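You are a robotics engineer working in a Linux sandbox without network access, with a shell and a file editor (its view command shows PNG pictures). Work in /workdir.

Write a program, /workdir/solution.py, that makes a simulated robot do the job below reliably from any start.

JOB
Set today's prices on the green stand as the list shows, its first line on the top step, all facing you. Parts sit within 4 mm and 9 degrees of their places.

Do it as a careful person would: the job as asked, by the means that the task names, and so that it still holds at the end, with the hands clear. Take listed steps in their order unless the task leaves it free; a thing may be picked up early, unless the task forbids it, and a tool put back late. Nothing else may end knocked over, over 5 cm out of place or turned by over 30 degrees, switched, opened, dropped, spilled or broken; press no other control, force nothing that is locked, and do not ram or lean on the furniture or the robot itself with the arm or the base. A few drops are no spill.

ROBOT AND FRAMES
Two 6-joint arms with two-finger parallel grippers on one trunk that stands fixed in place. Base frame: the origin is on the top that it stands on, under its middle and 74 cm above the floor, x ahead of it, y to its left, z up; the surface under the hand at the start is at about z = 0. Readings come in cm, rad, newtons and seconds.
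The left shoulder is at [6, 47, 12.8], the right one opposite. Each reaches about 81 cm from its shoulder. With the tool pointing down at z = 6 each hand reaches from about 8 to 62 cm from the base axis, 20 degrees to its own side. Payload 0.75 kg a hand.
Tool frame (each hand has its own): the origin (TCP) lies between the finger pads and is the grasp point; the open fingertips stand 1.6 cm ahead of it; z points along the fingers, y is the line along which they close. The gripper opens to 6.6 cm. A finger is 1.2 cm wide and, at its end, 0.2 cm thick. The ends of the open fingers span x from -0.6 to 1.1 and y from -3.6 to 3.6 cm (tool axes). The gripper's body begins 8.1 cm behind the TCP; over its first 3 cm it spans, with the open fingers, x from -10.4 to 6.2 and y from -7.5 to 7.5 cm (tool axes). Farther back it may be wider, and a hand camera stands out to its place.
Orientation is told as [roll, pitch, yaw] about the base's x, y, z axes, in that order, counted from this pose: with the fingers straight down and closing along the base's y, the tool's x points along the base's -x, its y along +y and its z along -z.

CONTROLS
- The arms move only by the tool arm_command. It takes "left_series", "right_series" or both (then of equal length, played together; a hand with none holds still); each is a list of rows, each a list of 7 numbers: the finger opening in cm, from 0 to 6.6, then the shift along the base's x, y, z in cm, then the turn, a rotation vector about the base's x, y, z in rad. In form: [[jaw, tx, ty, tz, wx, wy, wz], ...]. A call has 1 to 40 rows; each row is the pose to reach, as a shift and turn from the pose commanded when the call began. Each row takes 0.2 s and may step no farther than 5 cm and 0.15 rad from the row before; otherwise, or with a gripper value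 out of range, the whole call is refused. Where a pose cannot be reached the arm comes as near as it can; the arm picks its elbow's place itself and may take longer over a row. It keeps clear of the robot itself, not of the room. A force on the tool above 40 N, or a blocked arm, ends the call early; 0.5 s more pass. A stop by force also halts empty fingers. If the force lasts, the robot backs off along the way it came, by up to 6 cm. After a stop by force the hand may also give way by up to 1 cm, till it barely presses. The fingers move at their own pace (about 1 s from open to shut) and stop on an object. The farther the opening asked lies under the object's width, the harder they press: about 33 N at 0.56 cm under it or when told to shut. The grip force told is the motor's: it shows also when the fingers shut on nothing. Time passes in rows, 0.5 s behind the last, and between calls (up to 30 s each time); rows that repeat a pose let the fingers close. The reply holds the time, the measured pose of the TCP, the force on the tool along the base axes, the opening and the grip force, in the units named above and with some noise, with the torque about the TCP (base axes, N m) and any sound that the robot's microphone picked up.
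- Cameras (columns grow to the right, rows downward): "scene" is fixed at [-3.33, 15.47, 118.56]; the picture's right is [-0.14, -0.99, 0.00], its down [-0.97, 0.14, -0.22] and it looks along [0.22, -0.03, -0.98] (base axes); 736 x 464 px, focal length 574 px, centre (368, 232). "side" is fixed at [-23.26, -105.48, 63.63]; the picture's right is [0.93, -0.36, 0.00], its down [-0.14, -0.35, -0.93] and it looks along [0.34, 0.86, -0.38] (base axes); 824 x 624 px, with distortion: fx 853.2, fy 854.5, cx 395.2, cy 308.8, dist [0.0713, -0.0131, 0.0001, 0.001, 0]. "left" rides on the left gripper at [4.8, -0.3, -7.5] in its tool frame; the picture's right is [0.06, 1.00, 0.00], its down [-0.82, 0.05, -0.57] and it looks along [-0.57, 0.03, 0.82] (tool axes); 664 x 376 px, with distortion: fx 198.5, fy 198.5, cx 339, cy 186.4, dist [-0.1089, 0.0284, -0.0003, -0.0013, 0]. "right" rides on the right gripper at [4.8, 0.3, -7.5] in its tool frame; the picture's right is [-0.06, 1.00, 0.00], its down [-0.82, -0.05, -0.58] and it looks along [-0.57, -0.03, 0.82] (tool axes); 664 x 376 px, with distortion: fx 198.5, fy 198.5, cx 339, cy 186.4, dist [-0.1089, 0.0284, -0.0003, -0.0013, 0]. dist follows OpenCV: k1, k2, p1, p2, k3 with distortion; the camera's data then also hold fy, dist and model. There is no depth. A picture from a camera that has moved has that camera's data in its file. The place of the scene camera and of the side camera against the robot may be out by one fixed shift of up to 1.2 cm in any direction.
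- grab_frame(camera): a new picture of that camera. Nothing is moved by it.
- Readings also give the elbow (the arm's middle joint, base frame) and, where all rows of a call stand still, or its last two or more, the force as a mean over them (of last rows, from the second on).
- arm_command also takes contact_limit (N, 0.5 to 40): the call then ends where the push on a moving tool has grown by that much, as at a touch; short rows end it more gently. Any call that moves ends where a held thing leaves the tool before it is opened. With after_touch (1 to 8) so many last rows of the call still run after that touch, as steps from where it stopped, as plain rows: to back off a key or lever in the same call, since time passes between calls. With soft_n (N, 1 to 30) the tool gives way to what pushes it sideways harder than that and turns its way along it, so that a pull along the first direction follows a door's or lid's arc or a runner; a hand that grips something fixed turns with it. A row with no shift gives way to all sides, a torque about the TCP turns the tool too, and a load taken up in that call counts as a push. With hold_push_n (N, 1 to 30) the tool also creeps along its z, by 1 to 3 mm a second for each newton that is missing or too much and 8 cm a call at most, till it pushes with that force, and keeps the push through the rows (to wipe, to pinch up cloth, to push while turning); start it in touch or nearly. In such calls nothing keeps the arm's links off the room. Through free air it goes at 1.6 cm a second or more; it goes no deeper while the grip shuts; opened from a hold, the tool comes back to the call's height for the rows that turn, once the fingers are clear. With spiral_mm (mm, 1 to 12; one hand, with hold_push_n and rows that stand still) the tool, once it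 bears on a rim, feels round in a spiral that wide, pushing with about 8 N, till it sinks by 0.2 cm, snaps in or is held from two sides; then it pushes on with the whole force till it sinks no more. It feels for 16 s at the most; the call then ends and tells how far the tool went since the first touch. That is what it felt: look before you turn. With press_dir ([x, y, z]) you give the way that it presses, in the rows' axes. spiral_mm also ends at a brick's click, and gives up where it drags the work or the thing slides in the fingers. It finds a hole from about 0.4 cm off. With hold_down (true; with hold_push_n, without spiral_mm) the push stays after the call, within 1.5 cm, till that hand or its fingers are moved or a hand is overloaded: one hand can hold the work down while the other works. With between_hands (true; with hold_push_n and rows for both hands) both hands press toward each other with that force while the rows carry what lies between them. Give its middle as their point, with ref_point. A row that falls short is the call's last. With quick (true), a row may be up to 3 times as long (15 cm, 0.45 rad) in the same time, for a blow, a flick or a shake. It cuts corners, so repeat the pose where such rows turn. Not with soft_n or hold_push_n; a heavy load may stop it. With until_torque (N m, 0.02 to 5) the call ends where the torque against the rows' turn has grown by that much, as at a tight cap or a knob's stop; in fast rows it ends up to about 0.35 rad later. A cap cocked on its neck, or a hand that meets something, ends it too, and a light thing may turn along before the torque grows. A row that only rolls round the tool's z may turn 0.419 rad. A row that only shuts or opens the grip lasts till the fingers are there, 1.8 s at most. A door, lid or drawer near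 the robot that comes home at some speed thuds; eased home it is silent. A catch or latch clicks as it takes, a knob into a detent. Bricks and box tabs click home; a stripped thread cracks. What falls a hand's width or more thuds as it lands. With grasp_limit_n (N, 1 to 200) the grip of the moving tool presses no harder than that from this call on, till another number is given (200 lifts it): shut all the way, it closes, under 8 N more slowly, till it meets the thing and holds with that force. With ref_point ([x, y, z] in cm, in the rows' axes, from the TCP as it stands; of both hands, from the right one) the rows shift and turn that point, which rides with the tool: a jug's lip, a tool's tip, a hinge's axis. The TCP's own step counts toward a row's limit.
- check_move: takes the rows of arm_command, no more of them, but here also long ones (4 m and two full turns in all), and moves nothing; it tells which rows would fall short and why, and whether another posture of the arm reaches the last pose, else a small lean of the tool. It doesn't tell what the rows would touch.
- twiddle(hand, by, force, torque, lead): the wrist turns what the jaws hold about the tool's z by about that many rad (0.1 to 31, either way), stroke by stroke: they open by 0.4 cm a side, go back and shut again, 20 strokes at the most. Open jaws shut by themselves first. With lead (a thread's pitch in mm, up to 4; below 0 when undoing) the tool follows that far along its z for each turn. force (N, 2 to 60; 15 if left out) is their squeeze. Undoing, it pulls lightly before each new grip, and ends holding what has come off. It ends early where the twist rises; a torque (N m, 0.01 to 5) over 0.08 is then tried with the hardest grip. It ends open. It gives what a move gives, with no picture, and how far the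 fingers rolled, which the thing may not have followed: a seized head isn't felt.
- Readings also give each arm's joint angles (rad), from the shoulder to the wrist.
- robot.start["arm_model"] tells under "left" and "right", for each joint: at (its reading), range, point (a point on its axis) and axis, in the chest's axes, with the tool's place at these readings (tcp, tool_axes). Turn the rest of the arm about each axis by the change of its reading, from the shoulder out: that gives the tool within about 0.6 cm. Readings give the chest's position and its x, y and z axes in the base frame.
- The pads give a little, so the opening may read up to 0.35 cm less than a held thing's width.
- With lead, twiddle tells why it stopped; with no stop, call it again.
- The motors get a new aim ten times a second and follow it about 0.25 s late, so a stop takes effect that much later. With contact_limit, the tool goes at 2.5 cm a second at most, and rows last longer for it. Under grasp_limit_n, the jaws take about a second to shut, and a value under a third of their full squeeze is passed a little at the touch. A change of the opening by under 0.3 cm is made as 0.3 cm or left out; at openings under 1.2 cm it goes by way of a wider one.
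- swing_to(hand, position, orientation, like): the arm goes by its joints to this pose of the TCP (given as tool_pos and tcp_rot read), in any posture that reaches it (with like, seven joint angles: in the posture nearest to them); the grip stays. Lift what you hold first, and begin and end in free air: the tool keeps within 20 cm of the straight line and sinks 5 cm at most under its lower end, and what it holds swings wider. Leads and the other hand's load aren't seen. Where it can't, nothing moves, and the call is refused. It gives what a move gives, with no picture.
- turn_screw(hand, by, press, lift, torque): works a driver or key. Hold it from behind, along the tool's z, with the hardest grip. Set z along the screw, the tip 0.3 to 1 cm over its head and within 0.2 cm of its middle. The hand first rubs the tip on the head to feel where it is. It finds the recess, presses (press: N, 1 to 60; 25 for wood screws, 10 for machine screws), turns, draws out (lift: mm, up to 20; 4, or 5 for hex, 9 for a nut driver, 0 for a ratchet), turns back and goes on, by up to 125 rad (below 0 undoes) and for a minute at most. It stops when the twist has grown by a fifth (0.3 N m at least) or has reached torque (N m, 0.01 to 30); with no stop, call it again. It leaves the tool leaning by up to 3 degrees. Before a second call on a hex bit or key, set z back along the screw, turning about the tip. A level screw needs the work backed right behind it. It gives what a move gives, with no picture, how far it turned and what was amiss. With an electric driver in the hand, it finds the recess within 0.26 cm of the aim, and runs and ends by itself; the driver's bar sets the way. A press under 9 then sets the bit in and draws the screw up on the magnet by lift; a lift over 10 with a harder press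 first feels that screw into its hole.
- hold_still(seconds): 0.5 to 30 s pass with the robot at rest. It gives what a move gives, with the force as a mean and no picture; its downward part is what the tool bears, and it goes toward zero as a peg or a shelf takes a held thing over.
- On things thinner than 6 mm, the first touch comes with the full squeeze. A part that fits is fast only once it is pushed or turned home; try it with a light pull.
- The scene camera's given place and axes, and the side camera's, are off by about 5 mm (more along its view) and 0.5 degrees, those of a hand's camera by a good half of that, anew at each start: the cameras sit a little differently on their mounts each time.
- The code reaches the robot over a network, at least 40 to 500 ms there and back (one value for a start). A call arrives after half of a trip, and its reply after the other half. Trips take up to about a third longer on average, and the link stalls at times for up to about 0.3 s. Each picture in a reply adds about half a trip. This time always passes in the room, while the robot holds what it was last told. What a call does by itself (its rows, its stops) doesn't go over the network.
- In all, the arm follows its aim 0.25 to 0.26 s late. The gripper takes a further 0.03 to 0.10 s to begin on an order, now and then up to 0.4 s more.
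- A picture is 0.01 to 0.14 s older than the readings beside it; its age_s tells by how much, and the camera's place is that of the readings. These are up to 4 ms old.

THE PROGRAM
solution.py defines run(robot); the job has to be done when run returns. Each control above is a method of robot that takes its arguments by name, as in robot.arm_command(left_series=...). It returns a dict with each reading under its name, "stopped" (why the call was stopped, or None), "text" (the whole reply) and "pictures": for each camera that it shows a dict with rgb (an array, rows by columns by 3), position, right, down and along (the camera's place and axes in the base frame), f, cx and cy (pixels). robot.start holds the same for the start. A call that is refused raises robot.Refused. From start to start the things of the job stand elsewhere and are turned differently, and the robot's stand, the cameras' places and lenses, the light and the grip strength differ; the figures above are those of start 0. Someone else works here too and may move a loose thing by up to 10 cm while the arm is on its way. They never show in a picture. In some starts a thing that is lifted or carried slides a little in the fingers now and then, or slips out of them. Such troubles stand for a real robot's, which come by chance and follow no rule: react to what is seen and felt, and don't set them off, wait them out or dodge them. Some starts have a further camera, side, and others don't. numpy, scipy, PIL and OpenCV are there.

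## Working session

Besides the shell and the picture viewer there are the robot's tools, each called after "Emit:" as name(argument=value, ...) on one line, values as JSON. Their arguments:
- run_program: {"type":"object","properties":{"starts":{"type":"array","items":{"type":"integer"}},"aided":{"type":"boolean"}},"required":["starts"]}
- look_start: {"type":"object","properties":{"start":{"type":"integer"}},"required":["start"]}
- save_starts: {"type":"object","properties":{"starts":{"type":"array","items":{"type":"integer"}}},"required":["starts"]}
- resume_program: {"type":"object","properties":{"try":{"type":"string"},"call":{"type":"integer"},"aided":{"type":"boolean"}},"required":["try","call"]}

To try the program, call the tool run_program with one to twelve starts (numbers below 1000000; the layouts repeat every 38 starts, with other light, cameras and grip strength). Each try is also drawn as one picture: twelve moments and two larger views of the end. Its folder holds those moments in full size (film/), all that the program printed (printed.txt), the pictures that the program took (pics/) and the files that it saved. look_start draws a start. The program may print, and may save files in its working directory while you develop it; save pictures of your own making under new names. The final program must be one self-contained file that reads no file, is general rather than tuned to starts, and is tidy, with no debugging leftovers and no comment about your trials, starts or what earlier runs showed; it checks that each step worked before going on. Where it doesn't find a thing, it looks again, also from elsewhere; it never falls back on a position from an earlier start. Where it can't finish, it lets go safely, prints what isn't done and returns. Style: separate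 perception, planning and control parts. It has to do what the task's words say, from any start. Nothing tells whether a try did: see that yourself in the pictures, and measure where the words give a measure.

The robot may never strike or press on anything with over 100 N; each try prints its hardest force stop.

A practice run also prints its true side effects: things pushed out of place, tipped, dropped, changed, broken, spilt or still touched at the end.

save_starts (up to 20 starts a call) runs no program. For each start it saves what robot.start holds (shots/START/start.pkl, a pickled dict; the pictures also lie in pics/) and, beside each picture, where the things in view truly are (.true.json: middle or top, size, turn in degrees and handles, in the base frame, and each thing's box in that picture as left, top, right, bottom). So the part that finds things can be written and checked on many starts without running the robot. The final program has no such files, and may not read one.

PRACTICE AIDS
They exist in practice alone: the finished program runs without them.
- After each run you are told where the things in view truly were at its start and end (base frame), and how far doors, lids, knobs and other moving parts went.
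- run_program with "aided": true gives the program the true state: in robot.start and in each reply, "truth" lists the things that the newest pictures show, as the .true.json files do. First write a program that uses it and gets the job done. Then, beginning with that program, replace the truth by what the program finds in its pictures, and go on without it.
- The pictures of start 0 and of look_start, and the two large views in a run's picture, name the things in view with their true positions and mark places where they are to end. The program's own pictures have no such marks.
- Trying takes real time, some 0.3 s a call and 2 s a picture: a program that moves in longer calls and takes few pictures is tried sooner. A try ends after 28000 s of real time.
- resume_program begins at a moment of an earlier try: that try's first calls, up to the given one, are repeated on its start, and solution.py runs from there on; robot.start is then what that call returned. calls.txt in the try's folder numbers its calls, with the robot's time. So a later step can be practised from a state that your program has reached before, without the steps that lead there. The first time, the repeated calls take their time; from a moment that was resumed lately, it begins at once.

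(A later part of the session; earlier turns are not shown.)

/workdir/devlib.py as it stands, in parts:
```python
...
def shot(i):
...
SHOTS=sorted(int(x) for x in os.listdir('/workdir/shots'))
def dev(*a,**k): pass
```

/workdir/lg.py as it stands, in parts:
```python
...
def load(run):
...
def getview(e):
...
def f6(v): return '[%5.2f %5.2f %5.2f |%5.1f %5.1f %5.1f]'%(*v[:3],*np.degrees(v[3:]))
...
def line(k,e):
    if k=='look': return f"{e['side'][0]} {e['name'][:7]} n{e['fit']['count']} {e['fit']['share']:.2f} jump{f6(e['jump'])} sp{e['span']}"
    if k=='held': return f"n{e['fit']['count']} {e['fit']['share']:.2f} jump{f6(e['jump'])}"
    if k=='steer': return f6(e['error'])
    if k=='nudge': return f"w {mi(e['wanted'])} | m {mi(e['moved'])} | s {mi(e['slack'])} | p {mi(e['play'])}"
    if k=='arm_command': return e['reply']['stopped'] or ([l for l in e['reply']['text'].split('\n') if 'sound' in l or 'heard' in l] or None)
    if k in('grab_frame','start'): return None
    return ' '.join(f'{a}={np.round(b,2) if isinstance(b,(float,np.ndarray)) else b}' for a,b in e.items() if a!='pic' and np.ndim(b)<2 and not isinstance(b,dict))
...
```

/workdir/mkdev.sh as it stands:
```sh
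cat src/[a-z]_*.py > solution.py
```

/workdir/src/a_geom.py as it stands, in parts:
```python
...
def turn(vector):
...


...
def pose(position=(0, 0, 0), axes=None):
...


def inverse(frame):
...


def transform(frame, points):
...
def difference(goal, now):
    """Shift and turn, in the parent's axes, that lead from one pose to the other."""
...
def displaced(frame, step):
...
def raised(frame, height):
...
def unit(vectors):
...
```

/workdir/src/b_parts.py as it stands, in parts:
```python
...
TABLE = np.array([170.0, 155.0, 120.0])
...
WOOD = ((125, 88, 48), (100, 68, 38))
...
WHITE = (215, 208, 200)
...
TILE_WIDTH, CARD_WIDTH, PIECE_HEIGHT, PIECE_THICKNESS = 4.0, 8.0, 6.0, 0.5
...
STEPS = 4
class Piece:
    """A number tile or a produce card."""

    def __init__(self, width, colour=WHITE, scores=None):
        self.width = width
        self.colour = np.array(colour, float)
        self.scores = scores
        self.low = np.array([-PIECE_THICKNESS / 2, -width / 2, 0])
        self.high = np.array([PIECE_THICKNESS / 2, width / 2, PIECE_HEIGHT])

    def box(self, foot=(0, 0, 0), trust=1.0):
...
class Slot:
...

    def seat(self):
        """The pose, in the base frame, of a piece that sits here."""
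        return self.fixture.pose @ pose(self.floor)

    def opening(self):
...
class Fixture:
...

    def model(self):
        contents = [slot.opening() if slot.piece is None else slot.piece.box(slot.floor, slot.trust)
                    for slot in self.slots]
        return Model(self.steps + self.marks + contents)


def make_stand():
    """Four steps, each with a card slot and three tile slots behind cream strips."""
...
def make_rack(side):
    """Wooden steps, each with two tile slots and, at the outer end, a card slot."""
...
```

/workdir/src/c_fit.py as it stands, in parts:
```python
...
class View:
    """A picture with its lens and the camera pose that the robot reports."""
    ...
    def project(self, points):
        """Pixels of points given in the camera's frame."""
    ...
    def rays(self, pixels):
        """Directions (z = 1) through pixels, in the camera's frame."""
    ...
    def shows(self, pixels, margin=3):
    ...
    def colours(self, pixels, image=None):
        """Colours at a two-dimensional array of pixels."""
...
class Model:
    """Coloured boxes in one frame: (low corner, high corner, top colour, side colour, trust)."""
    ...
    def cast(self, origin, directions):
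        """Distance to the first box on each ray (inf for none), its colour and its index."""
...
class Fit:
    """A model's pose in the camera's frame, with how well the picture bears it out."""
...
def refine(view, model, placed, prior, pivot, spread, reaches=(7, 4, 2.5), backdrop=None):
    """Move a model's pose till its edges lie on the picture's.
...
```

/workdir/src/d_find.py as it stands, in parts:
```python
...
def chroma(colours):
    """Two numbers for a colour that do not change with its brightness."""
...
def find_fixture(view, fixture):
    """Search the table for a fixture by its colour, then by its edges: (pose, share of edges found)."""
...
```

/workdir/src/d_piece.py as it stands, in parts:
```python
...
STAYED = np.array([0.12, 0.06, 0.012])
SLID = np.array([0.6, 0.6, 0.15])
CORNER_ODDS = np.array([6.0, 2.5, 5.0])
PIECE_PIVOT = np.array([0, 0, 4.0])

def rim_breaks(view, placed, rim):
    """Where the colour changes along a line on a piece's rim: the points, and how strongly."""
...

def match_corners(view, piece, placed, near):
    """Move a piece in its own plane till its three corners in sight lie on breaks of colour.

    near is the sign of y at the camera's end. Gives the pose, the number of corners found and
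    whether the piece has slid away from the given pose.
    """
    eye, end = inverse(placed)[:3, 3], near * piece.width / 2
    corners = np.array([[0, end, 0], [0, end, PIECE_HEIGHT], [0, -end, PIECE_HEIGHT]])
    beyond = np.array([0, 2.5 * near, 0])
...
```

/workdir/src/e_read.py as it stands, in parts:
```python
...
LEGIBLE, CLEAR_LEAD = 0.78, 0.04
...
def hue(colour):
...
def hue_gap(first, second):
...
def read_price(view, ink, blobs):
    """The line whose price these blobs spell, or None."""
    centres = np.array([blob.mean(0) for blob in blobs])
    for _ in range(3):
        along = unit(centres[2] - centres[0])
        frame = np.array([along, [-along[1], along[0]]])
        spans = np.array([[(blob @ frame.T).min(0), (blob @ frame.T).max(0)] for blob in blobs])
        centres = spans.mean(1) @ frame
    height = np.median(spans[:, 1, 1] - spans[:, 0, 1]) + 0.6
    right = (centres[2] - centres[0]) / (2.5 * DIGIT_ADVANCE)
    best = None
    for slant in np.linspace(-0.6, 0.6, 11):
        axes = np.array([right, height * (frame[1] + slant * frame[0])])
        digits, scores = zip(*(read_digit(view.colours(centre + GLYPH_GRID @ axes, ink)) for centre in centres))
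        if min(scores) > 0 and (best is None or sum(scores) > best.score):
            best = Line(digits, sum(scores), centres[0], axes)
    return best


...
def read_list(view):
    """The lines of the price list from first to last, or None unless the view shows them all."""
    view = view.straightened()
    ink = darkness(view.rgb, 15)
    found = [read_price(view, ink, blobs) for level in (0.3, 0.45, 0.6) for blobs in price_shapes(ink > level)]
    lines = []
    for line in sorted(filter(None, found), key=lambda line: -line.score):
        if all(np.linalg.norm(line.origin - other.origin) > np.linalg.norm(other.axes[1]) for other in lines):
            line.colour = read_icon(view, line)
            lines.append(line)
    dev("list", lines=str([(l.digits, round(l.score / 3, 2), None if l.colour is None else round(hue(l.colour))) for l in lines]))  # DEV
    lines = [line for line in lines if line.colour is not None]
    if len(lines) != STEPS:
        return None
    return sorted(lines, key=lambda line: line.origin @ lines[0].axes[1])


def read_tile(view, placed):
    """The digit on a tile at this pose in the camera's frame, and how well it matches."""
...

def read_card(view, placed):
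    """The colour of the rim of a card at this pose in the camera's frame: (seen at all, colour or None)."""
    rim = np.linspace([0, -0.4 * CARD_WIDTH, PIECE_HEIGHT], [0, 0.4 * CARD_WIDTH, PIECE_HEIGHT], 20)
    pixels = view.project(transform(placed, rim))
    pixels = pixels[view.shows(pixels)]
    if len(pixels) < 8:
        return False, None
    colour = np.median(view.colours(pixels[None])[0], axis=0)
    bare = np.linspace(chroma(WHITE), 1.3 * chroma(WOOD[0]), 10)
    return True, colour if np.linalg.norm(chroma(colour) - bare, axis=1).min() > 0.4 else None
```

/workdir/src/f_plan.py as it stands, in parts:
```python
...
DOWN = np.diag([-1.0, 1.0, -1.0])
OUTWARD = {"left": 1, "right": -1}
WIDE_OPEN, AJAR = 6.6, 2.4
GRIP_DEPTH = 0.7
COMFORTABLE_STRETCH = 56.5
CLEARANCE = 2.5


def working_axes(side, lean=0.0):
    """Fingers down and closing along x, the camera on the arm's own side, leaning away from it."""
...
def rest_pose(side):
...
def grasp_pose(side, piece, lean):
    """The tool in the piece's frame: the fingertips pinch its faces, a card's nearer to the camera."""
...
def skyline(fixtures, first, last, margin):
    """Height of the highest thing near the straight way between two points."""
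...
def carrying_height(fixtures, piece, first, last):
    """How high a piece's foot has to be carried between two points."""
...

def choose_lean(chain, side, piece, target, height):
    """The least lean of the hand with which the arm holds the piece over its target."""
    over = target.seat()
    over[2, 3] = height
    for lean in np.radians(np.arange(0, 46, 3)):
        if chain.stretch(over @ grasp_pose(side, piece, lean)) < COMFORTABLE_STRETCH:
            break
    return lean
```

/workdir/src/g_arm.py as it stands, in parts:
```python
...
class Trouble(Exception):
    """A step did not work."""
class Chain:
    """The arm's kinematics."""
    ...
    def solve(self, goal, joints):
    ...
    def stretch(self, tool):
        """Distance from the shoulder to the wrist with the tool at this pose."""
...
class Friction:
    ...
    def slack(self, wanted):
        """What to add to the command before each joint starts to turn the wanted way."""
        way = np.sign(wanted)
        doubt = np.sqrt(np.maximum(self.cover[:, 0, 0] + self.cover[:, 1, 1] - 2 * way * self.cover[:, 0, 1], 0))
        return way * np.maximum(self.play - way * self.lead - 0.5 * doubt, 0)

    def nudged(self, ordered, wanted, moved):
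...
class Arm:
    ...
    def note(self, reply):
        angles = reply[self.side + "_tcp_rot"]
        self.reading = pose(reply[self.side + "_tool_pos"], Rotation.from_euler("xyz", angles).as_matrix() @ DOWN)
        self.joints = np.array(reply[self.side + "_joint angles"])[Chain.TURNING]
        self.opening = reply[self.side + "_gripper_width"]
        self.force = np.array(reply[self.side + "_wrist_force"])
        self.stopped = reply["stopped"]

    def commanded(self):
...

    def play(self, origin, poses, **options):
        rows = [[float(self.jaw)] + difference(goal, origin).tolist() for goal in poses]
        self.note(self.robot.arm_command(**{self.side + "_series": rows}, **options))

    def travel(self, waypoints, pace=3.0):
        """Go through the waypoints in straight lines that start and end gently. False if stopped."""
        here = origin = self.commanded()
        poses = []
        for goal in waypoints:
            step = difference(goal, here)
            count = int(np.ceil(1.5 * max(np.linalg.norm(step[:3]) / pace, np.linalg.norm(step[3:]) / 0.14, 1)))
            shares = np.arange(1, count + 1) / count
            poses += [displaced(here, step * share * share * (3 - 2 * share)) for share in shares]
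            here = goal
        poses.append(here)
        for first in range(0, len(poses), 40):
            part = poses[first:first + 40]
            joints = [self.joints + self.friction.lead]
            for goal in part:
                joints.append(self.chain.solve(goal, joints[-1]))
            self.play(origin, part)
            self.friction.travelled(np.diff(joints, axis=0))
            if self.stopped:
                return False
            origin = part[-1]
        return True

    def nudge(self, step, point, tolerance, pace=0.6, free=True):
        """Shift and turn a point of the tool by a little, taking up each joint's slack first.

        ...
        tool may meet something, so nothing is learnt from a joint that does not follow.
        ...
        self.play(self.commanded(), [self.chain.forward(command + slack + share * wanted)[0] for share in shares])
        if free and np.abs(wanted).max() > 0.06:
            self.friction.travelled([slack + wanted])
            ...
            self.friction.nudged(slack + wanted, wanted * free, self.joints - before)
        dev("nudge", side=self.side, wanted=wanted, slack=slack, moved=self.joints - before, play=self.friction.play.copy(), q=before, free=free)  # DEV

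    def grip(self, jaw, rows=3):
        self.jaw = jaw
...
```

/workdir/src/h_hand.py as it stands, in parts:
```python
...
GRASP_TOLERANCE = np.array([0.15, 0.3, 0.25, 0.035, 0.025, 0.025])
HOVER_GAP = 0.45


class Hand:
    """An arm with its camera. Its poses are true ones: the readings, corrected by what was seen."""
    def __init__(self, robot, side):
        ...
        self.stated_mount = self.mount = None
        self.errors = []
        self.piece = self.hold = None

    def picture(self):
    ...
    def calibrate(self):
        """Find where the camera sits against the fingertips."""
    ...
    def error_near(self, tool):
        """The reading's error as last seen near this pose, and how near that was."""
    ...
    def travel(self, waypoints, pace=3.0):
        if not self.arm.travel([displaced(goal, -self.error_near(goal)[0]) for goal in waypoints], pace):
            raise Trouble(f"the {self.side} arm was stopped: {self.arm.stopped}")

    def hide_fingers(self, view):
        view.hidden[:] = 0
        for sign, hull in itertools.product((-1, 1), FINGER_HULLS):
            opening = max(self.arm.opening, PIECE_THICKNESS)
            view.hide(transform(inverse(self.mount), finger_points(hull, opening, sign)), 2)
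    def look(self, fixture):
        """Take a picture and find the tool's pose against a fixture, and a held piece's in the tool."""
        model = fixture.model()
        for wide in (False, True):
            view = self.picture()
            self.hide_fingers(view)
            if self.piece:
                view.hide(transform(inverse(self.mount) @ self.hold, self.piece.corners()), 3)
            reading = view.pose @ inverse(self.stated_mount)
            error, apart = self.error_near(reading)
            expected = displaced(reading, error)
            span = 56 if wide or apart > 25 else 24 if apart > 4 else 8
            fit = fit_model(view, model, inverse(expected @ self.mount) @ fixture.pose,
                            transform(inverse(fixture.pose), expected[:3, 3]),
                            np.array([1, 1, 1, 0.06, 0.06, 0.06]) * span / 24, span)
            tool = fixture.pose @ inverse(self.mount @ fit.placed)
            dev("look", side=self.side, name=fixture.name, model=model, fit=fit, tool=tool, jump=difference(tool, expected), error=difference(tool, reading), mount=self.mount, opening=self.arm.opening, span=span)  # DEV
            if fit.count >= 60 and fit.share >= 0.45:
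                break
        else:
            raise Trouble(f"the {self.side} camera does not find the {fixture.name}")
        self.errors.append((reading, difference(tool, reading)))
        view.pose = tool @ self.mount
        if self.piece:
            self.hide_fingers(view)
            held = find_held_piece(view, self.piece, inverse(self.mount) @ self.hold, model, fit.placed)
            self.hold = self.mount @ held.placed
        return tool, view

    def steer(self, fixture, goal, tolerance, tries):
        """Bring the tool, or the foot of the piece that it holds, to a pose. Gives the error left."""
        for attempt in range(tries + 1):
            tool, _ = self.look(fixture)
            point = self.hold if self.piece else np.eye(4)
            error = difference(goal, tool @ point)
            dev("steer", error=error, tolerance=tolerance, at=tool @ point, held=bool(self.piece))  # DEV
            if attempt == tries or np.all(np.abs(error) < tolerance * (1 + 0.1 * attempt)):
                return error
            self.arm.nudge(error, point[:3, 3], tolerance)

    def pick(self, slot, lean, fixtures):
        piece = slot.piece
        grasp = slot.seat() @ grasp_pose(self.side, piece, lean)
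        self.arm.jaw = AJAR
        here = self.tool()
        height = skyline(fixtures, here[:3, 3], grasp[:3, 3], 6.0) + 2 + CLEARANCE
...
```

```bash
cd /workdir && python - <<'E'
s=open('src/d_piece.py').read()
s=s[:s.index('def match_corners')]+'''def match_corners(view, piece, placed, near, foot_seen):
    """Move a piece in its own plane till its corners in sight lie on breaks of colour.

    near is the sign of y at the camera's end; the corners are the foot and the top at that end and
    the top at the other. Gives the pose, the number of corners found and whether the piece has slid.
    """
    eye, end = inverse(placed)[:3, 3], near * piece.width / 2
    corners = np.array([[0, end, 0], [0, end, PIECE_HEIGHT], [0, -end, PIECE_HEIGHT]])
    beyond = np.array([0, 2.5 * near, 0])
    breaks, strength = rim_breaks(view, placed, [corners[0] + beyond, *corners, corners[2] - beyond])

    def bearings(points):
        return view.focal[1] * np.arctan2(points[:, 1] - eye[1], eye[2] - points[:, 2])

    def moved(step):
        return pose(PIECE_PIVOT + [0, *step[:2]], turn([step[2], 0, 0])) @ pose(-PIECE_PIVOT)

    def slopes(step):
        return np.stack([bearings(transform(moved(step + 1e-3 * axis), corners))
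                         - bearings(transform(moved(step), corners)) for axis in np.eye(3)], 1) / 1e-3

    seen, expected, jacobian = bearings(breaks), bearings(corners), slopes(np.zeros(3))
    subsets = ([0, 1, 2], [0, 2], [0, 1], [1, 2]) if foot_seen else ([1, 2], [2], [1])
    best = (0.0,)
    for used, (spread, odds) in itertools.product(subsets, ((STAYED, 0), (SLID, -2))):
        spreading = (jacobian * spread ** 2) @ jacobian[used].T
        cover = spreading[used] + CORNER_NOISE ** 2 * np.eye(len(used))
        stiffness, price = np.linalg.inv(cover), 0.5 * np.log(np.linalg.det(cover)) - odds
        for chosen in map(list, itertools.combinations(range(len(seen)), len(used))):
            gap = seen[chosen] - expected[used]
            first, last = (expected + spreading @ stiffness @ gap)[[subsets[0][0], 2]]
            on_piece = np.abs(2 * seen - first - last) < abs(last - first) - 3
            on_piece[chosen] = False
            crease = strength[chosen[used.index(1)]] if foot_seen and 1 in used else 0
            score = (np.sum(CORNER_ODDS[used] + 12 * np.minimum(strength[chosen], 0.2))
                     - 25 * (strength[on_piece].sum() + max(crease - 0.45, 0)) - 0.5 * gap @ stiffness @ gap - price)
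            if score > best[0]:
                best = (score, used, chosen, spread)
    if len(best) == 1:
        return placed, 0, False
    _, used, chosen, spread = best
    step = np.zeros(3)
    for _ in range(4):
        jacobian = slopes(step)[used]
        gap = seen[chosen] - bearings(transform(moved(step), corners))[used] + jacobian @ step
        step = np.linalg.solve(jacobian.T @ jacobian + np.diag(CORNER_NOISE / spread) ** 2, jacobian.T @ gap)
    return placed @ moved(step), len(used), spread is SLID


def find_piece(view, piece, expected, near, fixture, sway):
    """Find a piece near a pose in the base frame, before a fixture: (pose or None, whether it slid).

    sway is how far, in cm and rad, it may have left its own plane.
    """
    scenery, scenery_placed = fixture.model(without=piece), inverse(view.pose) @ fixture.pose
    eye = inverse(scenery_placed)[:3, 3]

    def backdrop(pixels):
        distance, colour, _ = scenery.cast(eye, view.rays(pixels) @ scenery_placed[:3, :3])
        return np.where(np.isinf(distance)[:, None], TABLE, colour)

    model, placed = Model([piece.box()], 0.2), inverse(view.pose) @ expected
    fit = refine(view, model, placed, placed, PIECE_PIVOT, [sway[0], 1e-3, 1e-3, 1e-4, sway[1], sway[1]],
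                 (50 * sway[0], 3, 2), backdrop)
    sight = transform(inverse(fixture.pose) @ expected, [0, near * (piece.width / 2 + 0.15), 0.1]) - eye
    foot_seen = scenery.cast(eye, unit(sight)[None])[0][0] > np.linalg.norm(sight)
    placed, corners, slid = match_corners(view, piece, fit.placed, near, foot_seen)
    dev("held", model=model, fit=Fit(placed, fit.chosen, fit.matched), jump=difference(inverse(expected) @ view.pose @ placed, np.eye(4)), corners=corners, slid=slid, foot=foot_seen, at=view.pose @ placed)  # DEV
    return (view.pose @ placed if corners and fit.share > 0.4 else None), slid
'''
s=s.replace("PIECE_PIVOT = ","CORNER_NOISE = 0.6\nPIECE_PIVOT = ",1)
open('src/d_piece.py','w').write(s)

s=open('src/b_parts.py').read()
s=s.replace("colour=WHITE, scores=None):","colour=WHITE):").replace("self.scores = scores","self.digit, self.legibility = None, 0.0")
s=s.replace('''    def model(self):
        contents = [slot.opening() if slot.piece is None else''','''    def model(self, without=None):
        contents = [slot.opening() if slot.piece in (None, without) else''')
s=s.replace('''    def seat(self):''','''    def __str__(self):
        return f"slot {self.column + 1} of step {self.row + 1} of the {self.fixture.name}"

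    def seat(self):''')
open('src/b_parts.py','w').write(s)

s=open('src/e_read.py').read()
s=s.replace('''        if min(scores) > 0 and (best is None or sum(scores) > best.score):''','''        whole = view.shows(centres[:, None] + np.array([[-0.4, -0.55], [0.4, -0.55], [-0.4, 0.55], [0.4, 0.55]]) @ axes, 0)
        if whole.all() and min(scores) > 0 and (best is None or sum(scores) > best.score):''')
s=s.replace("round(l.score / 3, 2)","round(float(l.score) / 3, 2)")
open('src/e_read.py','w').write(s)

s=open('src/f_plan.py').read()
s=s.replace("GRIP_DEPTH = 0.7\n","")
s=s[:s.index('def choose_lean')]+'''def choose_lean(chain, side, piece, target):
    """The least lean of the hand with which the arm holds the piece well over its target."""
    over = raised(target.seat(), PIECE_HEIGHT + CLEARANCE)
    for lean in np.radians(np.arange(6 if piece.width == TILE_WIDTH else 12, 46, 3)):
        if chain.stretch(over @ grasp_pose(side, piece, lean)) < COMFORTABLE_STRETCH:
            break
    return lean


def mismatch(piece, target, lines):
    """How badly a piece fits what the list asks for in a slot of the stand; from 1 on it is wrong."""
    line = lines[STEPS - 1 - target.row]
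    if piece.width != target.width:
        return np.inf
    if target.column == 0:
        return hue_gap(piece.colour, line.colour) / HUE_TOLERANCE
    return 0.0 if piece.digit == line.digits[target.column - 1] else np.inf


def plan_moves(lines, stand, racks, chains):
    """(side, source, target) for each empty slot of the stand that a piece in the racks fits.

    The steps are filled from the bottom up, so the hand never works in front of taller pieces,
    and within a step the far reaches come first, while the leaning hand has room.
    """
    targets = [slot for slot in stand.slots if slot.piece is None]
    sources = [(side, slot) for side, rack in racks.items() for slot in rack.slots if slot.piece]
    costs = np.full((len(targets), len(sources)), 1e3)
    for (i, target), (j, (side, source)) in itertools.product(enumerate(targets), enumerate(sources)):
        wrong = mismatch(source.piece, target, lines)
        if wrong < 1:
            costs[i, j] = 20 * wrong + (chains[side].stretch(target.seat() @ pose(axes=DOWN)) / 50) ** 4
    moves = [(*sources[j], targets[i]) for i, j in zip(*linear_sum_assignment(costs)) if costs[i, j] < 1e3]
    return sorted(moves, key=lambda move: (move[2].row, -chains[move[0]].stretch(move[2].seat() @ pose(axes=DOWN))))
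'''
s=s.replace("CLEARANCE = 2.5","CLEARANCE = 2.5\nHUE_TOLERANCE = 30")
open('src/f_plan.py','w').write(s)

s=open('src/g_arm.py').read()
s=s.replace('''        self.stopped = reply["stopped"]
''','''        self.stopped = reply["stopped"] or ("out of reach" if "out of reach" in reply["text"] else None)
''')
s=s.replace('''    def play(self, origin, poses, **options):
        rows = [[float(self.jaw)] + difference(goal, origin).tolist() for goal in poses]
        self.note(self.robot.arm_command(**{self.side + "_series": rows}, **options))
''','''    def play(self, origin, poses):
        rows = [[float(self.jaw)] + difference(goal, origin).tolist() for goal in poses]
        try:
            self.note(self.robot.arm_command(**{self.side + "_series": rows}))
        except self.robot.Refused as refusal:
            raise Trouble(f"a move of the {self.side} arm was refused: {refusal}") from refusal

    def check(self):
        if self.stopped:
            raise Trouble(f"the {self.side} arm was stopped: {self.stopped}")
''')
s=s.replace(" False if stopped.","").replace('''            if self.stopped:
                return False
            origin = part[-1]
        return True
''','''            self.check()
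            origin = part[-1]
''')
s=s.replace('''        return way * np.maximum(self.play - way * self.lead - 0.5 * doubt, 0)
''','''        pressing = self.lead - np.clip(self.lead, -1.15 * self.play, 1.15 * self.play)
        return way * np.maximum(self.play - way * (self.lead - pressing) - 0.5 * doubt, 0) - pressing
''')
s=s.replace('''q=before, free=free)  # DEV
''','''q=before, free=free)  # DEV
        self.check()
''').replace("if free and np.abs(wanted).max() > 0.06:","if self.stopped or free and np.abs(wanted).max() > 0.06:")
open('src/g_arm.py','w').write(s)

s=open('src/h_hand.py').read()
s=s.replace('''        if not self.arm.travel([displaced(goal, -self.error_near(goal)[0]) for goal in waypoints], pace):
            raise Trouble(f"the {self.side} arm was stopped: {self.arm.stopped}")
''','''        self.arm.travel([displaced(goal, -self.error_near(goal)[0]) for goal in waypoints], pace)

    def park(self):
        here = self.tool()
        if np.linalg.norm(difference(rest_pose(self.side), here)) > 5:
            self.travel([raised(here, max(20 - here[2, 3], 0)), rest_pose(self.side)], 4.5)
''')
s=s.replace("self.piece = self.hold = None","self.piece = self.hold = self.first_hold = None")
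s=s.replace("HOVER_GAP = 0.45\n",'''ENTRY_TOLERANCE = np.array([0.07, 0.07, 0.2, 0.025, 0.025, 0.025])
SEARCH_PATTERN = ((0, 0), (0, 0), (0, 0.2), (0, -0.2), (0.18, 0), (-0.18, 0), (0, 0.4), (0, -0.4))
''')
s=s[:s.index("        if self.piece:\n            self.hide_fingers(view)")]+'''        self.hide_fingers(view)
        if self.piece:
            self.watch_piece(view, tool, fixture)
        return tool, view

    def holds(self):
        return abs(self.arm.opening - PIECE_THICKNESS + 0.1) < 0.25

    def watch_piece(self, view, tool, fixture):
        """Find how the piece lies in the fingers: as it was taken, as it was last seen, or slid."""
        if not self.holds():
            raise Trouble(f"the piece has left the {self.side} hand")
        for hold in (self.first_hold, self.hold):
            found, slid = find_piece(view, self.piece, tool @ hold, OUTWARD[self.side], fixture, (0.1, 0.025))
            if found is not None and not slid:
                break
        if found is not None:
            self.hold = inverse(tool) @ found

    def error(self, fixture, goal):
        """Look how far the tool, or the foot of the piece that it holds, is from a pose."""
        tool, _ = self.look(fixture)
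        dev("steer", error=difference(goal, tool @ self.hold if self.piece else tool), at=tool @ self.hold if self.piece else tool, held=bool(self.piece))  # DEV
        return difference(goal, tool @ self.hold if self.piece else tool)

    def nudge(self, step, tolerance, **options):
        self.arm.nudge(np.array(step, float), self.hold[:3, 3] if self.piece else np.zeros(3), tolerance, **options)

    def steer(self, fixture, goal, tolerance, tries):
        """Bring the tool, or the foot of the piece that it holds, to a pose."""
        for attempt in range(tries):
            error = self.error(fixture, goal)
            if np.all(np.abs(error) < tolerance * (1 + 0.15 * attempt)):
                return
            self.nudge(error, tolerance)
        raise Trouble(f"the {self.side} hand does not get to its place at the {fixture.name}")

    def pick(self, slot, lean, fixtures):
        """Take the piece out of a slot."""
        grasp = slot.seat() @ grasp_pose(self.side, slot.piece, lean)
        self.arm.jaw = AJAR
        here = self.tool()
        height = skyline(fixtures, here[:3, 3], grasp[:3, 3], 6.0) + 2 + CLEARANCE
        self.travel([raised(here, max(height - here[2, 3], 0)), raised(grasp, height - grasp[2, 3])], 4.5)
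        self.steer(slot.fixture, raised(grasp, 3.4), 2 * GRASP_TOLERANCE, 6)
        self.steer(slot.fixture, grasp, GRASP_TOLERANCE, 7)
        self.arm.grip(0.0, 4)
        dev("gripped", opening=self.arm.opening)  # DEV
        if not self.holds():
            raise Trouble(f"the fingers did not close on the piece in {slot}")
        tool, _ = self.look(slot.fixture)
        self.hold = self.first_hold = inverse(tool) @ slot.seat()
        self.piece, slot.piece = slot.piece, None
        self.nudge([0, 0, slot.depth + 1, 0, 0, 0], GRASP_TOLERANCE)

    def place(self, slot, fixtures):
        """Carry the held piece to a slot, seat it there and let go."""
        seat, here = slot.seat(), self.tool() @ self.hold
        height = carrying_height(fixtures, self.piece, here[:3, 3], seat[:3, 3])
        self.travel([raised(foot, height - foot[2, 3]) @ inverse(self.hold) for foot in (here, seat)])
        tolerance = ENTRY_TOLERANCE * [1, 1, 1, 1, 1, TILE_WIDTH / self.piece.width]
        self.steer(slot.fixture, raised(seat, height - seat[2, 3]), np.array([0.6, 0.4, 2, 0.05, 0.06, 0.06]), 5)
        self.steer(slot.fixture, raised(seat, slot.depth + 1.6), 4 * tolerance, 6)
        if not any(self.enter(slot, offset, tolerance) for offset in SEARCH_PATTERN):
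            raise Trouble(f"the piece does not go into {slot}")
        self.arm.grip(AJAR)
        slot.piece, slot.trust, self.piece = self.piece, 0.0, None
        self.nudge([0, 0, 3.5, 0, 0, 0], GRASP_TOLERANCE, pace=1.0)

    def enter(self, slot, offset, tolerance):
        """Lower the piece into a slot by small, light steps. Where it is blocked, lift it and give False."""
        goal, blocked, aim = slot.seat() @ pose([*offset, 0]), 0, np.inf
        for attempt in range(16):
            error = self.error(slot.fixture, goal)
            over = -error[2] - slot.depth
            dev("force", force=self.arm.force, over=over, aim=aim)  # DEV
            if error[2] > -0.3:
                return True
            blocked += aim < 0 and over > aim + 0.3
            if blocked > 2:
                break
            lined_up = np.all(np.delete(np.abs(error) < tolerance * (1.4 + 0.08 * attempt), 2))
            if over < -0.45:
                aim = -slot.depth - 0.2 * blocked
            elif lined_up and over < 0.55:
                aim = over - 0.55 - 0.15 * blocked
            else:
                aim = min(max(0.45 * over, 0.2), over + 0.15)
            error[2] = aim - over
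            self.nudge(error, tolerance, pace=0.4, free=aim > 0.1)
        self.nudge([0, 0, 0.6 - over, 0, 0, 0], tolerance, free=False)
        return False

    def sees_seated(self, slot):
        """Whether the piece under the hand sits in its slot."""
        _, view = self.look(slot.fixture)
        found, _ = find_piece(view, slot.piece, slot.seat(), OUTWARD[self.side], slot.fixture, (0.2, 0.05))
        return found is not None and np.all(np.abs(transform(inverse(slot.seat()) @ found, PIECE_PIVOT) - PIECE_PIVOT) < 0.4)
'''
s=s.replace('''        model = fixture.model()
        for wide in''','''        if self.sight and self.sight[0] is self.arm.reading and self.sight[1] is fixture:
            return self.sight[2:]
        model = fixture.model()
        for wide in''').replace('''            self.watch_piece(view, tool, fixture)
        return''','''            self.watch_piece(view, tool, fixture)
        self.sight = (self.arm.reading, fixture, tool, view)
        return''').replace("        self.errors = []\n","        self.errors, self.sight = [], None\n")
open('src/h_hand.py','w').write(s)

s=open('lg.py').read()
s=s.replace('''jump{f6(e['jump'])}"
    if k=='steer\'''','''jump{f6(e['jump'])} c{e.get('corners')}{' SLID' if e.get('slid') else ''}{'' if e.get('foot') else ' nofoot'}"
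    if k=='steer\'''')
open('lg.py','w').write(s)
E
cat > src/i_job.py <<'E'


# =============================================================================
# The job
# =============================================================================

RACK_VIEWS = ((-7, -8, 19), (-5, -6, 23), (-7.5, -8.5, 13), (-1, -6, 17), (4, 3, 22))
LIST_VIEWS = ((22, 40, 0.0), (28, 38, 0.0), (22, 34, 0.45), (22, 34, -0.45), (24, 16, 0.0))


class Job:
    """What is known about the table, and the steps of the job."""

    def __init__(self, robot):
        self.robot = robot
        self.hands = {side: Hand(robot, side) for side in OUTWARD}
        self.stand, self.racks = make_stand(), {side: make_rack(side) for side in OUTWARD}
        self.fixtures = [self.stand, *self.racks.values()]
        self.lines = None
        for rack in self.racks.values():
            for slot in rack.slots:
                slot.piece, slot.trust = Piece(slot.width), float(slot.width == TILE_WIDTH)

    def fixed_views(self):
        """New pictures from the cameras that stand still, each taken when it is asked for."""
        for camera in ("scene", "side"):
            if camera in self.robot.start["pictures"]:
                yield View(self.robot.grab_frame(camera=camera)["pictures"][camera])

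    def use(self, side):
        """A hand, with the other one out of its way."""
        for other, hand in self.hands.items():
            if other != side:
                hand.park()
        return self.hands[side]

    def find_fixtures(self):
        missing = list(self.fixtures)
        for shift in ([0, 0, 0], [-6, 6, 4]):
            for side, hand in self.hands.items():
                hand.arm.travel([pose(np.multiply(shift, [1, OUTWARD[side], 1])) @ rest_pose(side)], 4.5)
            for view in self.fixed_views():
                for fixture in list(missing):
                    found, share = find_fixture(view, fixture)
                    dev("fixture", name=fixture.name, share=share, at=None if found is None else found[:3, 3])  # DEV
                    if share > 0.55:
                        fixture.pose = found
                        missing.remove(fixture)
                if not missing:
                    return
        raise Trouble(f"the {missing[0].name} is not to be seen")

    def survey_rack(self, side):
        """Read the tiles and the cards in a rack, from as many places as that takes."""
        hand, rack = self.use(side), self.racks[side]
        front = rack.slots[0].mouth[0]
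        unread = list(rack.slots)
        for x, y, z in ((-front, 1.5, 26), *RACK_VIEWS):
            try:
                hand.travel([rack.pose @ pose([front + x, y * OUTWARD[side], z], working_axes(side))], 4.5)
                _, view = hand.look(rack)
            except Trouble as trouble:
                dev("trouble", text=str(trouble))  # DEV
                continue
            for slot in list(unread):
                if read_slot(view, slot):
                    unread.remove(slot)
            dev("rack", seen=str([None if s.piece is None else (s.piece.digit, round(float(s.piece.legibility), 2)) if s.width == 4 else round(hue(s.piece.colour)) for s in rack.slots]))  # DEV
            if not unread:
                break

    def list_views(self):
        yield from self.fixed_views()
        for side, (x, y, yaw) in itertools.product(OUTWARD, LIST_VIEWS):
            axes = turn([0, 0, yaw * OUTWARD[side]]) @ turn([0, -0.82, 0]) @ DOWN
            try:
                self.use(side).travel([pose([x, y * OUTWARD[side], 38], axes)], 4.5)
            except Trouble:
                continue
            yield self.hands[side].picture()

    def read_prices(self):
        self.lines = next(filter(None, map(read_list, self.list_views())), None)
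        if self.lines is None:
            raise Trouble("the price list cannot be read")

    def move(self, side, source, target):
        hand = self.use(side)
        lean = choose_lean(hand.arm.chain, side, source.piece, target)
        dev("move", side=side, src=(source.row, source.column), dst=(target.row, target.column), lean=np.degrees(lean), seat=target.seat(), stand=self.stand.pose)  # DEV
        try:
            hand.pick(source, lean, self.fixtures)
            hand.place(target, self.fixtures)
            dev("seated", ok=hand.sees_seated(target))
        except Trouble as trouble:
            dev("trouble", text=str(trouble))  # DEV
            print(trouble)
            hand.picture(); list(self.fixed_views())
            if hand.piece and hand.holds():
                hand.place(source, self.fixtures)
            hand.piece = None
            hand.arm.grip(AJAR)
            hand.park()
            list(self.fixed_views())

    def do(self):
        self.find_fixtures()
        for hand in self.hands.values():
            hand.calibrate()
        for side in ("right", "left"):
            self.survey_rack(side)
        self.read_prices()
        chains = {side: hand.arm.chain for side, hand in self.hands.items()}
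        for move in plan_moves(self.lines, self.stand, self.racks, chains):
            self.move(*move)
        self.use(None) if 0 else [hand.park() for hand in self.hands.values()]
        next(self.fixed_views())


def run(robot):
    Job(robot).do()
E
sh mkdev.sh && python - <<'E'
import sys;sys.path.insert(0,'/workdir')
from lg import *
L=load('006_start0');st=L[0][1]['reply']
chains={s:Chain(st,s) for s in OUTWARD}
lines=read_list(getview(L[9][1]))
COL={'left':[None,(230,100,25),(200,30,25)],'right':[None,(70,160,35),(80,30,110),(220,170,20)]}
DIG={'left':[[0,4],[5,1],[3,8]],'right':[[2,0],[1,6],[5,0],[0,7]]}
for sh in (5,0,-5,-10):
    stand=make_stand();stand.pose=pose([24,5+sh,0]);racks={s:make_rack(s) for s in OUTWARD}
    racks['left'].pose=pose([21,33.5+sh,0]);racks['right'].pose=pose([23.6,-23.5+sh,0])
    for s,r in racks.items():
        for sl in r.slots:
            if sl.width==4: sl.piece=Piece(4);sl.piece.digit=DIG[s][sl.row][sl.column]
            else: sl.piece=COL[s][sl.row] and Piece(8,COL[s][sl.row])
    print(sh,' '.join(f"{s[0]}{a.row}{a.column}>{b.row}{b.column}:{np.degrees(choose_lean(chains[s],s,a.piece,b)):.0f}" for s,a,b in plan_moves(lines,stand,racks,chains)))
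P=np.array([[Chain(shot(i)[0],s).shoulder for s in OUTWARD] for i in SHOTS]);print(P.min(0),P.max(0))
E
```

```text
5 r12>00:36 r21>01:18 r01>03:6 l21>02:6 r31>12:9 l10>13:6 l00>11:6 l12>10:12 r22>20:45 r10>21:33 r30>23:6 l01>22:6 r00>32:27 r20>33:15 l11>31:6 l22>30:12
0 r12>00:24 r21>01:6 l21>02:6 r01>03:6 l10>13:12 r31>12:6 l00>11:6 l12>10:12 r22>20:36 r10>21:18 l01>22:6 r30>23:6 r00>32:15 r20>33:6 l11>31:6 l22>30:12
-5 r12>00:12 l21>02:6 r21>01:6 r01>03:6 l10>13:24 l00>11:6 r31>12:6 l12>10:12 r22>20:24 l01>22:18 r10>21:6 r30>23:6 l11>31:15 r00>32:6 l22>30:12 r20>33:6
-10 l21>02:18 l00>01:6 r12>00:12 r21>03:6 l10>13:36 l12>10:12 r01>11:6 r31>12:6 l01>22:30 l11>21:18 r22>20:12 r30>23:6 l22>30:12 r10>31:6 r00>32:6 r20>33:6
[[  5.98  46.98  12.77]
 [  5.98 -47.02  12.77]] [[  6.03  47.02  12.83]
 [  6.03 -46.98  12.83]]
```

```bash
cd /workdir && python - <<'E'
s=open('src/e_read.py').read()
s=s[:s.index('def read_card')]+'''def rim_colour(view, placed):
    """The colour where the top of a card at this pose in the camera's frame would be; None if out of sight."""
    rim = np.linspace([0, -0.4 * CARD_WIDTH, PIECE_HEIGHT], [0, 0.4 * CARD_WIDTH, PIECE_HEIGHT], 20)
    pixels = view.project(transform(placed, rim))
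    pixels = pixels[view.shows(pixels)]
    return np.median(view.colours(pixels[None])[0], axis=0) if len(pixels) >= 8 else None


def read_slot(view, slot):
    """Note what a view shows in a rack's slot. True once that is known."""
    placed, piece = inverse(view.pose) @ slot.seat(), slot.piece
    if slot.width == TILE_WIDTH:
        digit, legibility = read_tile(view, placed)
        if legibility > piece.legibility:
            piece.digit, piece.legibility = digit, legibility
        return piece.legibility > LEGIBLE + 0.08
    colour = rim_colour(view, placed)
    if colour is None:
        return False
    bare = np.linspace(chroma(WHITE), 1.3 * chroma(WOOD[0]), 10)
    dev("rim", colour=colour, apart=float(np.linalg.norm(chroma(colour) - bare, axis=1).min()))  # DEV
    slot.piece = Piece(CARD_WIDTH, colour) if np.linalg.norm(chroma(colour) - bare, axis=1).min() > 0.4 else None
    slot.trust = 1.0
    return True
'''
open('src/e_read.py','w').write(s)
E
sh mkdev.sh; python -c "import solution"; cat > rep.py <<'E'
"""summary of a run"""
from lg import *
for r in sys.argv[1:]:
  for d in sorted(glob.glob(f'/workdir/runs/{r}*')):
    if not os.path.exists(d+'/log.pkl'): print(d,'no log');continue
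    L=load(os.path.basename(d));print('==',os.path.basename(d),len(L),[e['reply']['time_s'] for k,e in L if k=='arm_command'][-1])
    out=[];n=0
    for i,(k,e) in enumerate(L):
        if k=='move': out.append([f"{i}:{e['side'][0]}{e['src'][0]}{e['src'][1]}>{e['dst'][0]}{e['dst'][1]}",0,''])
        if k=='look' and out: out[-1][1]+=1
        if k=='held' and e['slid'] and out: out[-1][2]+='s' if e['foot'] else 'n'
        if k=='held' and not e['corners'] and out: out[-1][2]+='0'
        if k=='seated' and not e['ok']: out[-1][2]+=' UNSEATED'
        if k=='trouble' or k=='arm_command' and line(k,e): print(i,k,line(k,e))
    print(' '.join('%s/%d%s'%tuple(o) for o in out))
E
```

```text
(no output)
```

Emit:
run_program(starts=[1,31,20,24], aided=true)

```text
start 1: the program ran to its end; ended at 824 s after 613 calls; force stops 0; side effects: price plantain a was pushed out of place; picture: runs/007_start1/film.png
truly, at the start (base frame, cm): tomato card middle [26.2, 43.5, 5.7], turned -90.0 degrees; number one tile middle [21.0, 36.5, 4.5], turned -90.0 degrees; number two tile middle [15.8, -11.5, 3.3], turned -90.0 degrees; number five tile middle [21.0, 31.5, 4.5], turned -90.0 degrees; aubergine card middle [26.2, -23.5, 5.7], turned -90.0 degrees; number one tile middle [21.0, -11.5, 4.5], turned -90.0 degrees; number four tile middle [15.8, 36.5, 3.3], turned -90.0 degrees; number zero tile middle [15.8, 31.5, 3.3], turned -90.0 degrees; carrot card middle [21.0, 43.5, 4.5], turned -90.0 degrees; number zero tile middle [15.8, -16.5, 3.3], turned -90.0 degrees; number seven tile middle [31.4, -16.5, 6.9], turned -90.0 degrees; number five tile middle [26.2, -11.5, 5.7], turned -90.0 degrees; lime card middle [21.0, -23.5, 4.5], turned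 -90.0 degrees; number zero tile middle [26.2, -16.5, 5.7], turned -90.0 degrees; number eight tile middle [26.2, 36.5, 5.7], turned -90.0 degrees; number zero tile middle [31.4, -11.5, 6.9], turned -90.0 degrees
truly, at the end (base frame, cm): tomato card middle [31.8, 18.5, 10.0], turned -90.0 degrees; number one tile middle [31.8, 10.5, 10.0], turned -90.0 degrees; number two tile middle [31.8, 4.8, 10.0], turned -90.0 degrees; number five tile middle [31.8, -0.3, 10.0], turned -89.0 degrees; aubergine card middle [26.6, 18.4, 7.8], turned -90.0 degrees; number one tile middle [24.2, 7.6, 6.8], turned -68.0 degrees; number four tile middle [15.8, 36.5, 3.3], turned -90.0 degrees; number zero tile middle [21.2, 10.6, 5.6], turned -90.0 degrees; carrot card middle [21.0, 43.5, 4.5], turned -90.0 degrees; number zero tile middle [16.2, -0.3, 3.4], turned -90.0 degrees; number seven tile middle [21.2, 4.9, 5.6], turned -90.0 degrees; number five tile middle [21.4, -0.3, 5.6], turned -90.0 degrees; lime card middle [18.4, 18.4, 3.5], turned -90.0 degrees; number zero tile middle [16.1, 10.5, 3.4], turned -90.0 degrees; number eight tile middle [16.2, 4.9, 3.4], turned -90.0 degrees; number zero tile middle [26.5, -0.3, 7.8], turned -90.0 degrees
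the piece has left the right hand
the left arm was stopped: out of reach
cpu 42

start 31: the program ran to its end; ended at 1332 s after 848 calls; force stops 0; side effects: price plantain a was pushed out of place; picture: runs/007_start31/film.png
truly, at the start (base frame, cm): tomato card middle [26.2, 28.5, 5.7], turned -90.0 degrees; number one tile middle [21.0, 21.5, 4.5], turned -90.0 degrees; number two tile middle [15.8, -26.5, 3.3], turned -90.0 degrees; number five tile middle [21.0, 16.5, 4.5], turned -90.0 degrees; aubergine card middle [26.2, -38.5, 5.7], turned -90.0 degrees; number one tile middle [21.0, -26.5, 4.5], turned -90.0 degrees; number four tile middle [15.8, 21.5, 3.3], turned -90.0 degrees; number zero tile middle [15.8, 16.5, 3.3], turned -90.0 degrees; carrot card middle [21.0, 28.5, 4.5], turned -90.0 degrees; number zero tile middle [15.8, -31.5, 3.3], turned -90.0 degrees; number seven tile middle [31.4, -31.5, 6.9], turned -90.0 degrees; number five tile middle [26.2, -26.5, 5.7], turned -90.0 degrees; lime card middle [21.0, -38.5, 4.5], turned -90.0 degrees; number zero tile middle [26.2, -31.5, 5.7], turned -90.0 degrees; number eight tile middle [26.2, 21.5, 5.7], turned -90.0 degrees; number zero tile middle [31.4, -26.5, 6.9], turned -90.0 degrees
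truly, at the end (base frame, cm): tomato card middle [31.8, 3.4, 10.0], turned -90.0 degrees; number one tile middle [26.6, -4.6, 7.8], turned -89.0 degrees; number two tile middle [31.7, -10.1, 10.0], turned -90.0 degrees; number five tile middle [21.3, -14.8, 5.6], turned -90.0 degrees; aubergine card middle [26.6, 3.4, 7.8], turned -90.0 degrees; number one tile middle [31.8, -4.5, 10.0], turned -90.0 degrees; number four tile middle [23.4, -8.0, 5.6], turned 177.0 degrees; number zero tile middle [16.2, -4.5, 3.4], turned -90.0 degrees; carrot card middle [21.0, 28.5, 4.5], turned -90.0 degrees; number zero tile middle [21.2, -4.4, 5.6], turned -90.0 degrees; number seven tile middle [31.4, -32.1, 6.6], turned -90.0 degrees; number five tile middle [31.8, -15.3, 10.0], turned -90.0 degrees; lime card middle [16.2, 3.5, 3.4], turned -90.0 degrees; number zero tile middle [16.2, -15.3, 3.4], turned -90.0 degrees; number eight tile middle [16.2, -10.1, 3.4], turned -89.0 degrees; number zero tile middle [26.6, -15.3, 7.8], turned -90.0 degrees
the piece does not go into slot 3 of step 2 of the green stand
cpu 56

start 20: the program ran to its end; ended at 710 s after 493 calls; force stops 0; side effects: price plantain a was pushed out of place; picture: runs/007_start20/film.png
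truly, at the start (base frame, cm): tomato card middle [26.2, 38.5, 5.7], turned -90.0 degrees; number one tile middle [21.0, 31.5, 4.5], turned -90.0 degrees; number two tile middle [15.8, -16.5, 3.3], turned -90.0 degrees; number five tile middle [21.0, 26.5, 4.5], turned -90.0 degrees; aubergine card middle [26.2, -28.5, 5.7], turned -90.0 degrees; number one tile middle [21.0, -16.5, 4.5], turned -90.0 degrees; number four tile middle [15.8, 31.5, 3.3], turned -90.0 degrees; number zero tile middle [15.8, 26.5, 3.3], turned -90.0 degrees; carrot card middle [21.0, 38.5, 4.5], turned -90.0 degrees; number zero tile middle [15.8, -21.5, 3.3], turned -90.0 degrees; number seven tile middle [31.4, -21.5, 6.9], turned -90.0 degrees; number five tile middle [26.2, -16.5, 5.7], turned -90.0 degrees; lime card middle [21.0, -28.5, 4.5], turned -90.0 degrees; number zero tile middle [26.2, -21.5, 5.7], turned -90.0 degrees; number eight tile middle [26.2, 31.5, 5.7], turned -90.0 degrees; number zero tile middle [31.4, -16.5, 6.9], turned -90.0 degrees
truly, at the end (base frame, cm): tomato card middle [31.8, 13.6, 10.0], turned -90.0 degrees; number one tile middle [31.8, 5.6, 10.0], turned -90.0 degrees; number two tile middle [31.8, -0.1, 10.0], turned -90.0 degrees; number five tile middle [21.4, -5.2, 5.6], turned -90.0 degrees; aubergine card middle [26.6, 13.5, 7.8], turned -90.0 degrees; number one tile middle [26.6, 5.5, 7.8], turned -90.0 degrees; number four tile middle [15.8, 31.5, 3.3], turned -90.0 degrees; number zero tile middle [21.4, 5.5, 5.6], turned -90.0 degrees; carrot card middle [21.0, 38.5, 4.5], turned -90.0 degrees; number zero tile middle [16.2, -5.3, 3.4], turned -90.0 degrees; number seven tile middle [21.5, -0.1, 5.6], turned -90.0 degrees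; number five tile middle [31.8, -5.3, 10.0], turned -90.0 degrees; lime card middle [16.2, 13.6, 3.4], turned -90.0 degrees; number zero tile middle [16.3, 5.5, 3.4], turned -90.0 degrees; number eight tile middle [16.2, 0.0, 3.4], turned -90.0 degrees; number zero tile middle [26.6, -5.4, 7.8], turned -91.0 degrees
cpu 36

start 24: the program ran to its end; ended at 731 s after 533 calls; force stops 0; side effects: price plantain a was pushed out of place; picture: runs/007_start24/film.png
truly, at the start (base frame, cm): tomato card middle [26.2, 38.5, 5.7], turned -90.0 degrees; number one tile middle [21.0, 31.5, 4.5], turned -90.0 degrees; number two tile middle [15.8, -16.5, 3.3], turned -90.0 degrees; number five tile middle [21.0, 26.5, 4.5], turned -90.0 degrees; aubergine card middle [26.2, -28.5, 5.7], turned -90.0 degrees; number one tile middle [21.0, -16.5, 4.5], turned -90.0 degrees; number four tile middle [15.8, 31.5, 3.3], turned -90.0 degrees; number zero tile middle [15.8, 26.5, 3.3], turned -90.0 degrees; carrot card middle [21.0, 38.5, 4.5], turned -90.0 degrees; number zero tile middle [15.8, -21.5, 3.3], turned -90.0 degrees; number seven tile middle [31.4, -21.5, 6.9], turned -90.0 degrees; number five tile middle [26.2, -16.5, 5.7], turned -90.0 degrees; lime card middle [21.0, -28.5, 4.5], turned -90.0 degrees; number zero tile middle [26.2, -21.5, 5.7], turned -90.0 degrees; number eight tile middle [26.2, 31.5, 5.7], turned -90.0 degrees; number zero tile middle [31.4, -16.5, 6.9], turned -90.0 degrees
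truly, at the end (base frame, cm): tomato card middle [31.8, 13.4, 10.0], turned -90.0 degrees; number one tile middle [31.8, 5.4, 10.0], turned -89.0 degrees; number two tile middle [31.8, -0.1, 10.0], turned -90.0 degrees; number five tile middle [21.4, -5.3, 5.6], turned -90.0 degrees; aubergine card middle [26.6, 13.5, 7.8], turned -90.0 degrees; number one tile middle [26.6, 5.5, 7.8], turned -90.0 degrees; number four tile middle [26.6, 0.0, 7.8], turned -90.0 degrees; number zero tile middle [21.4, 5.6, 5.6], turned -90.0 degrees; carrot card middle [21.0, 38.5, 4.5], turned -90.0 degrees; number zero tile middle [16.2, -5.4, 3.4], turned -90.0 degrees; number seven tile middle [21.4, -0.1, 5.6], turned -90.0 degrees; number five tile middle [31.8, -5.4, 10.0], turned -90.0 degrees; lime card middle [16.2, 13.5, 3.4], turned -90.0 degrees; number zero tile middle [16.3, 5.5, 3.4], turned -90.0 degrees; number eight tile middle [16.4, 0.0, 3.4], turned -90.0 degrees; number zero tile middle [26.6, -5.4, 7.8], turned -90.0 degrees
cpu 35
```

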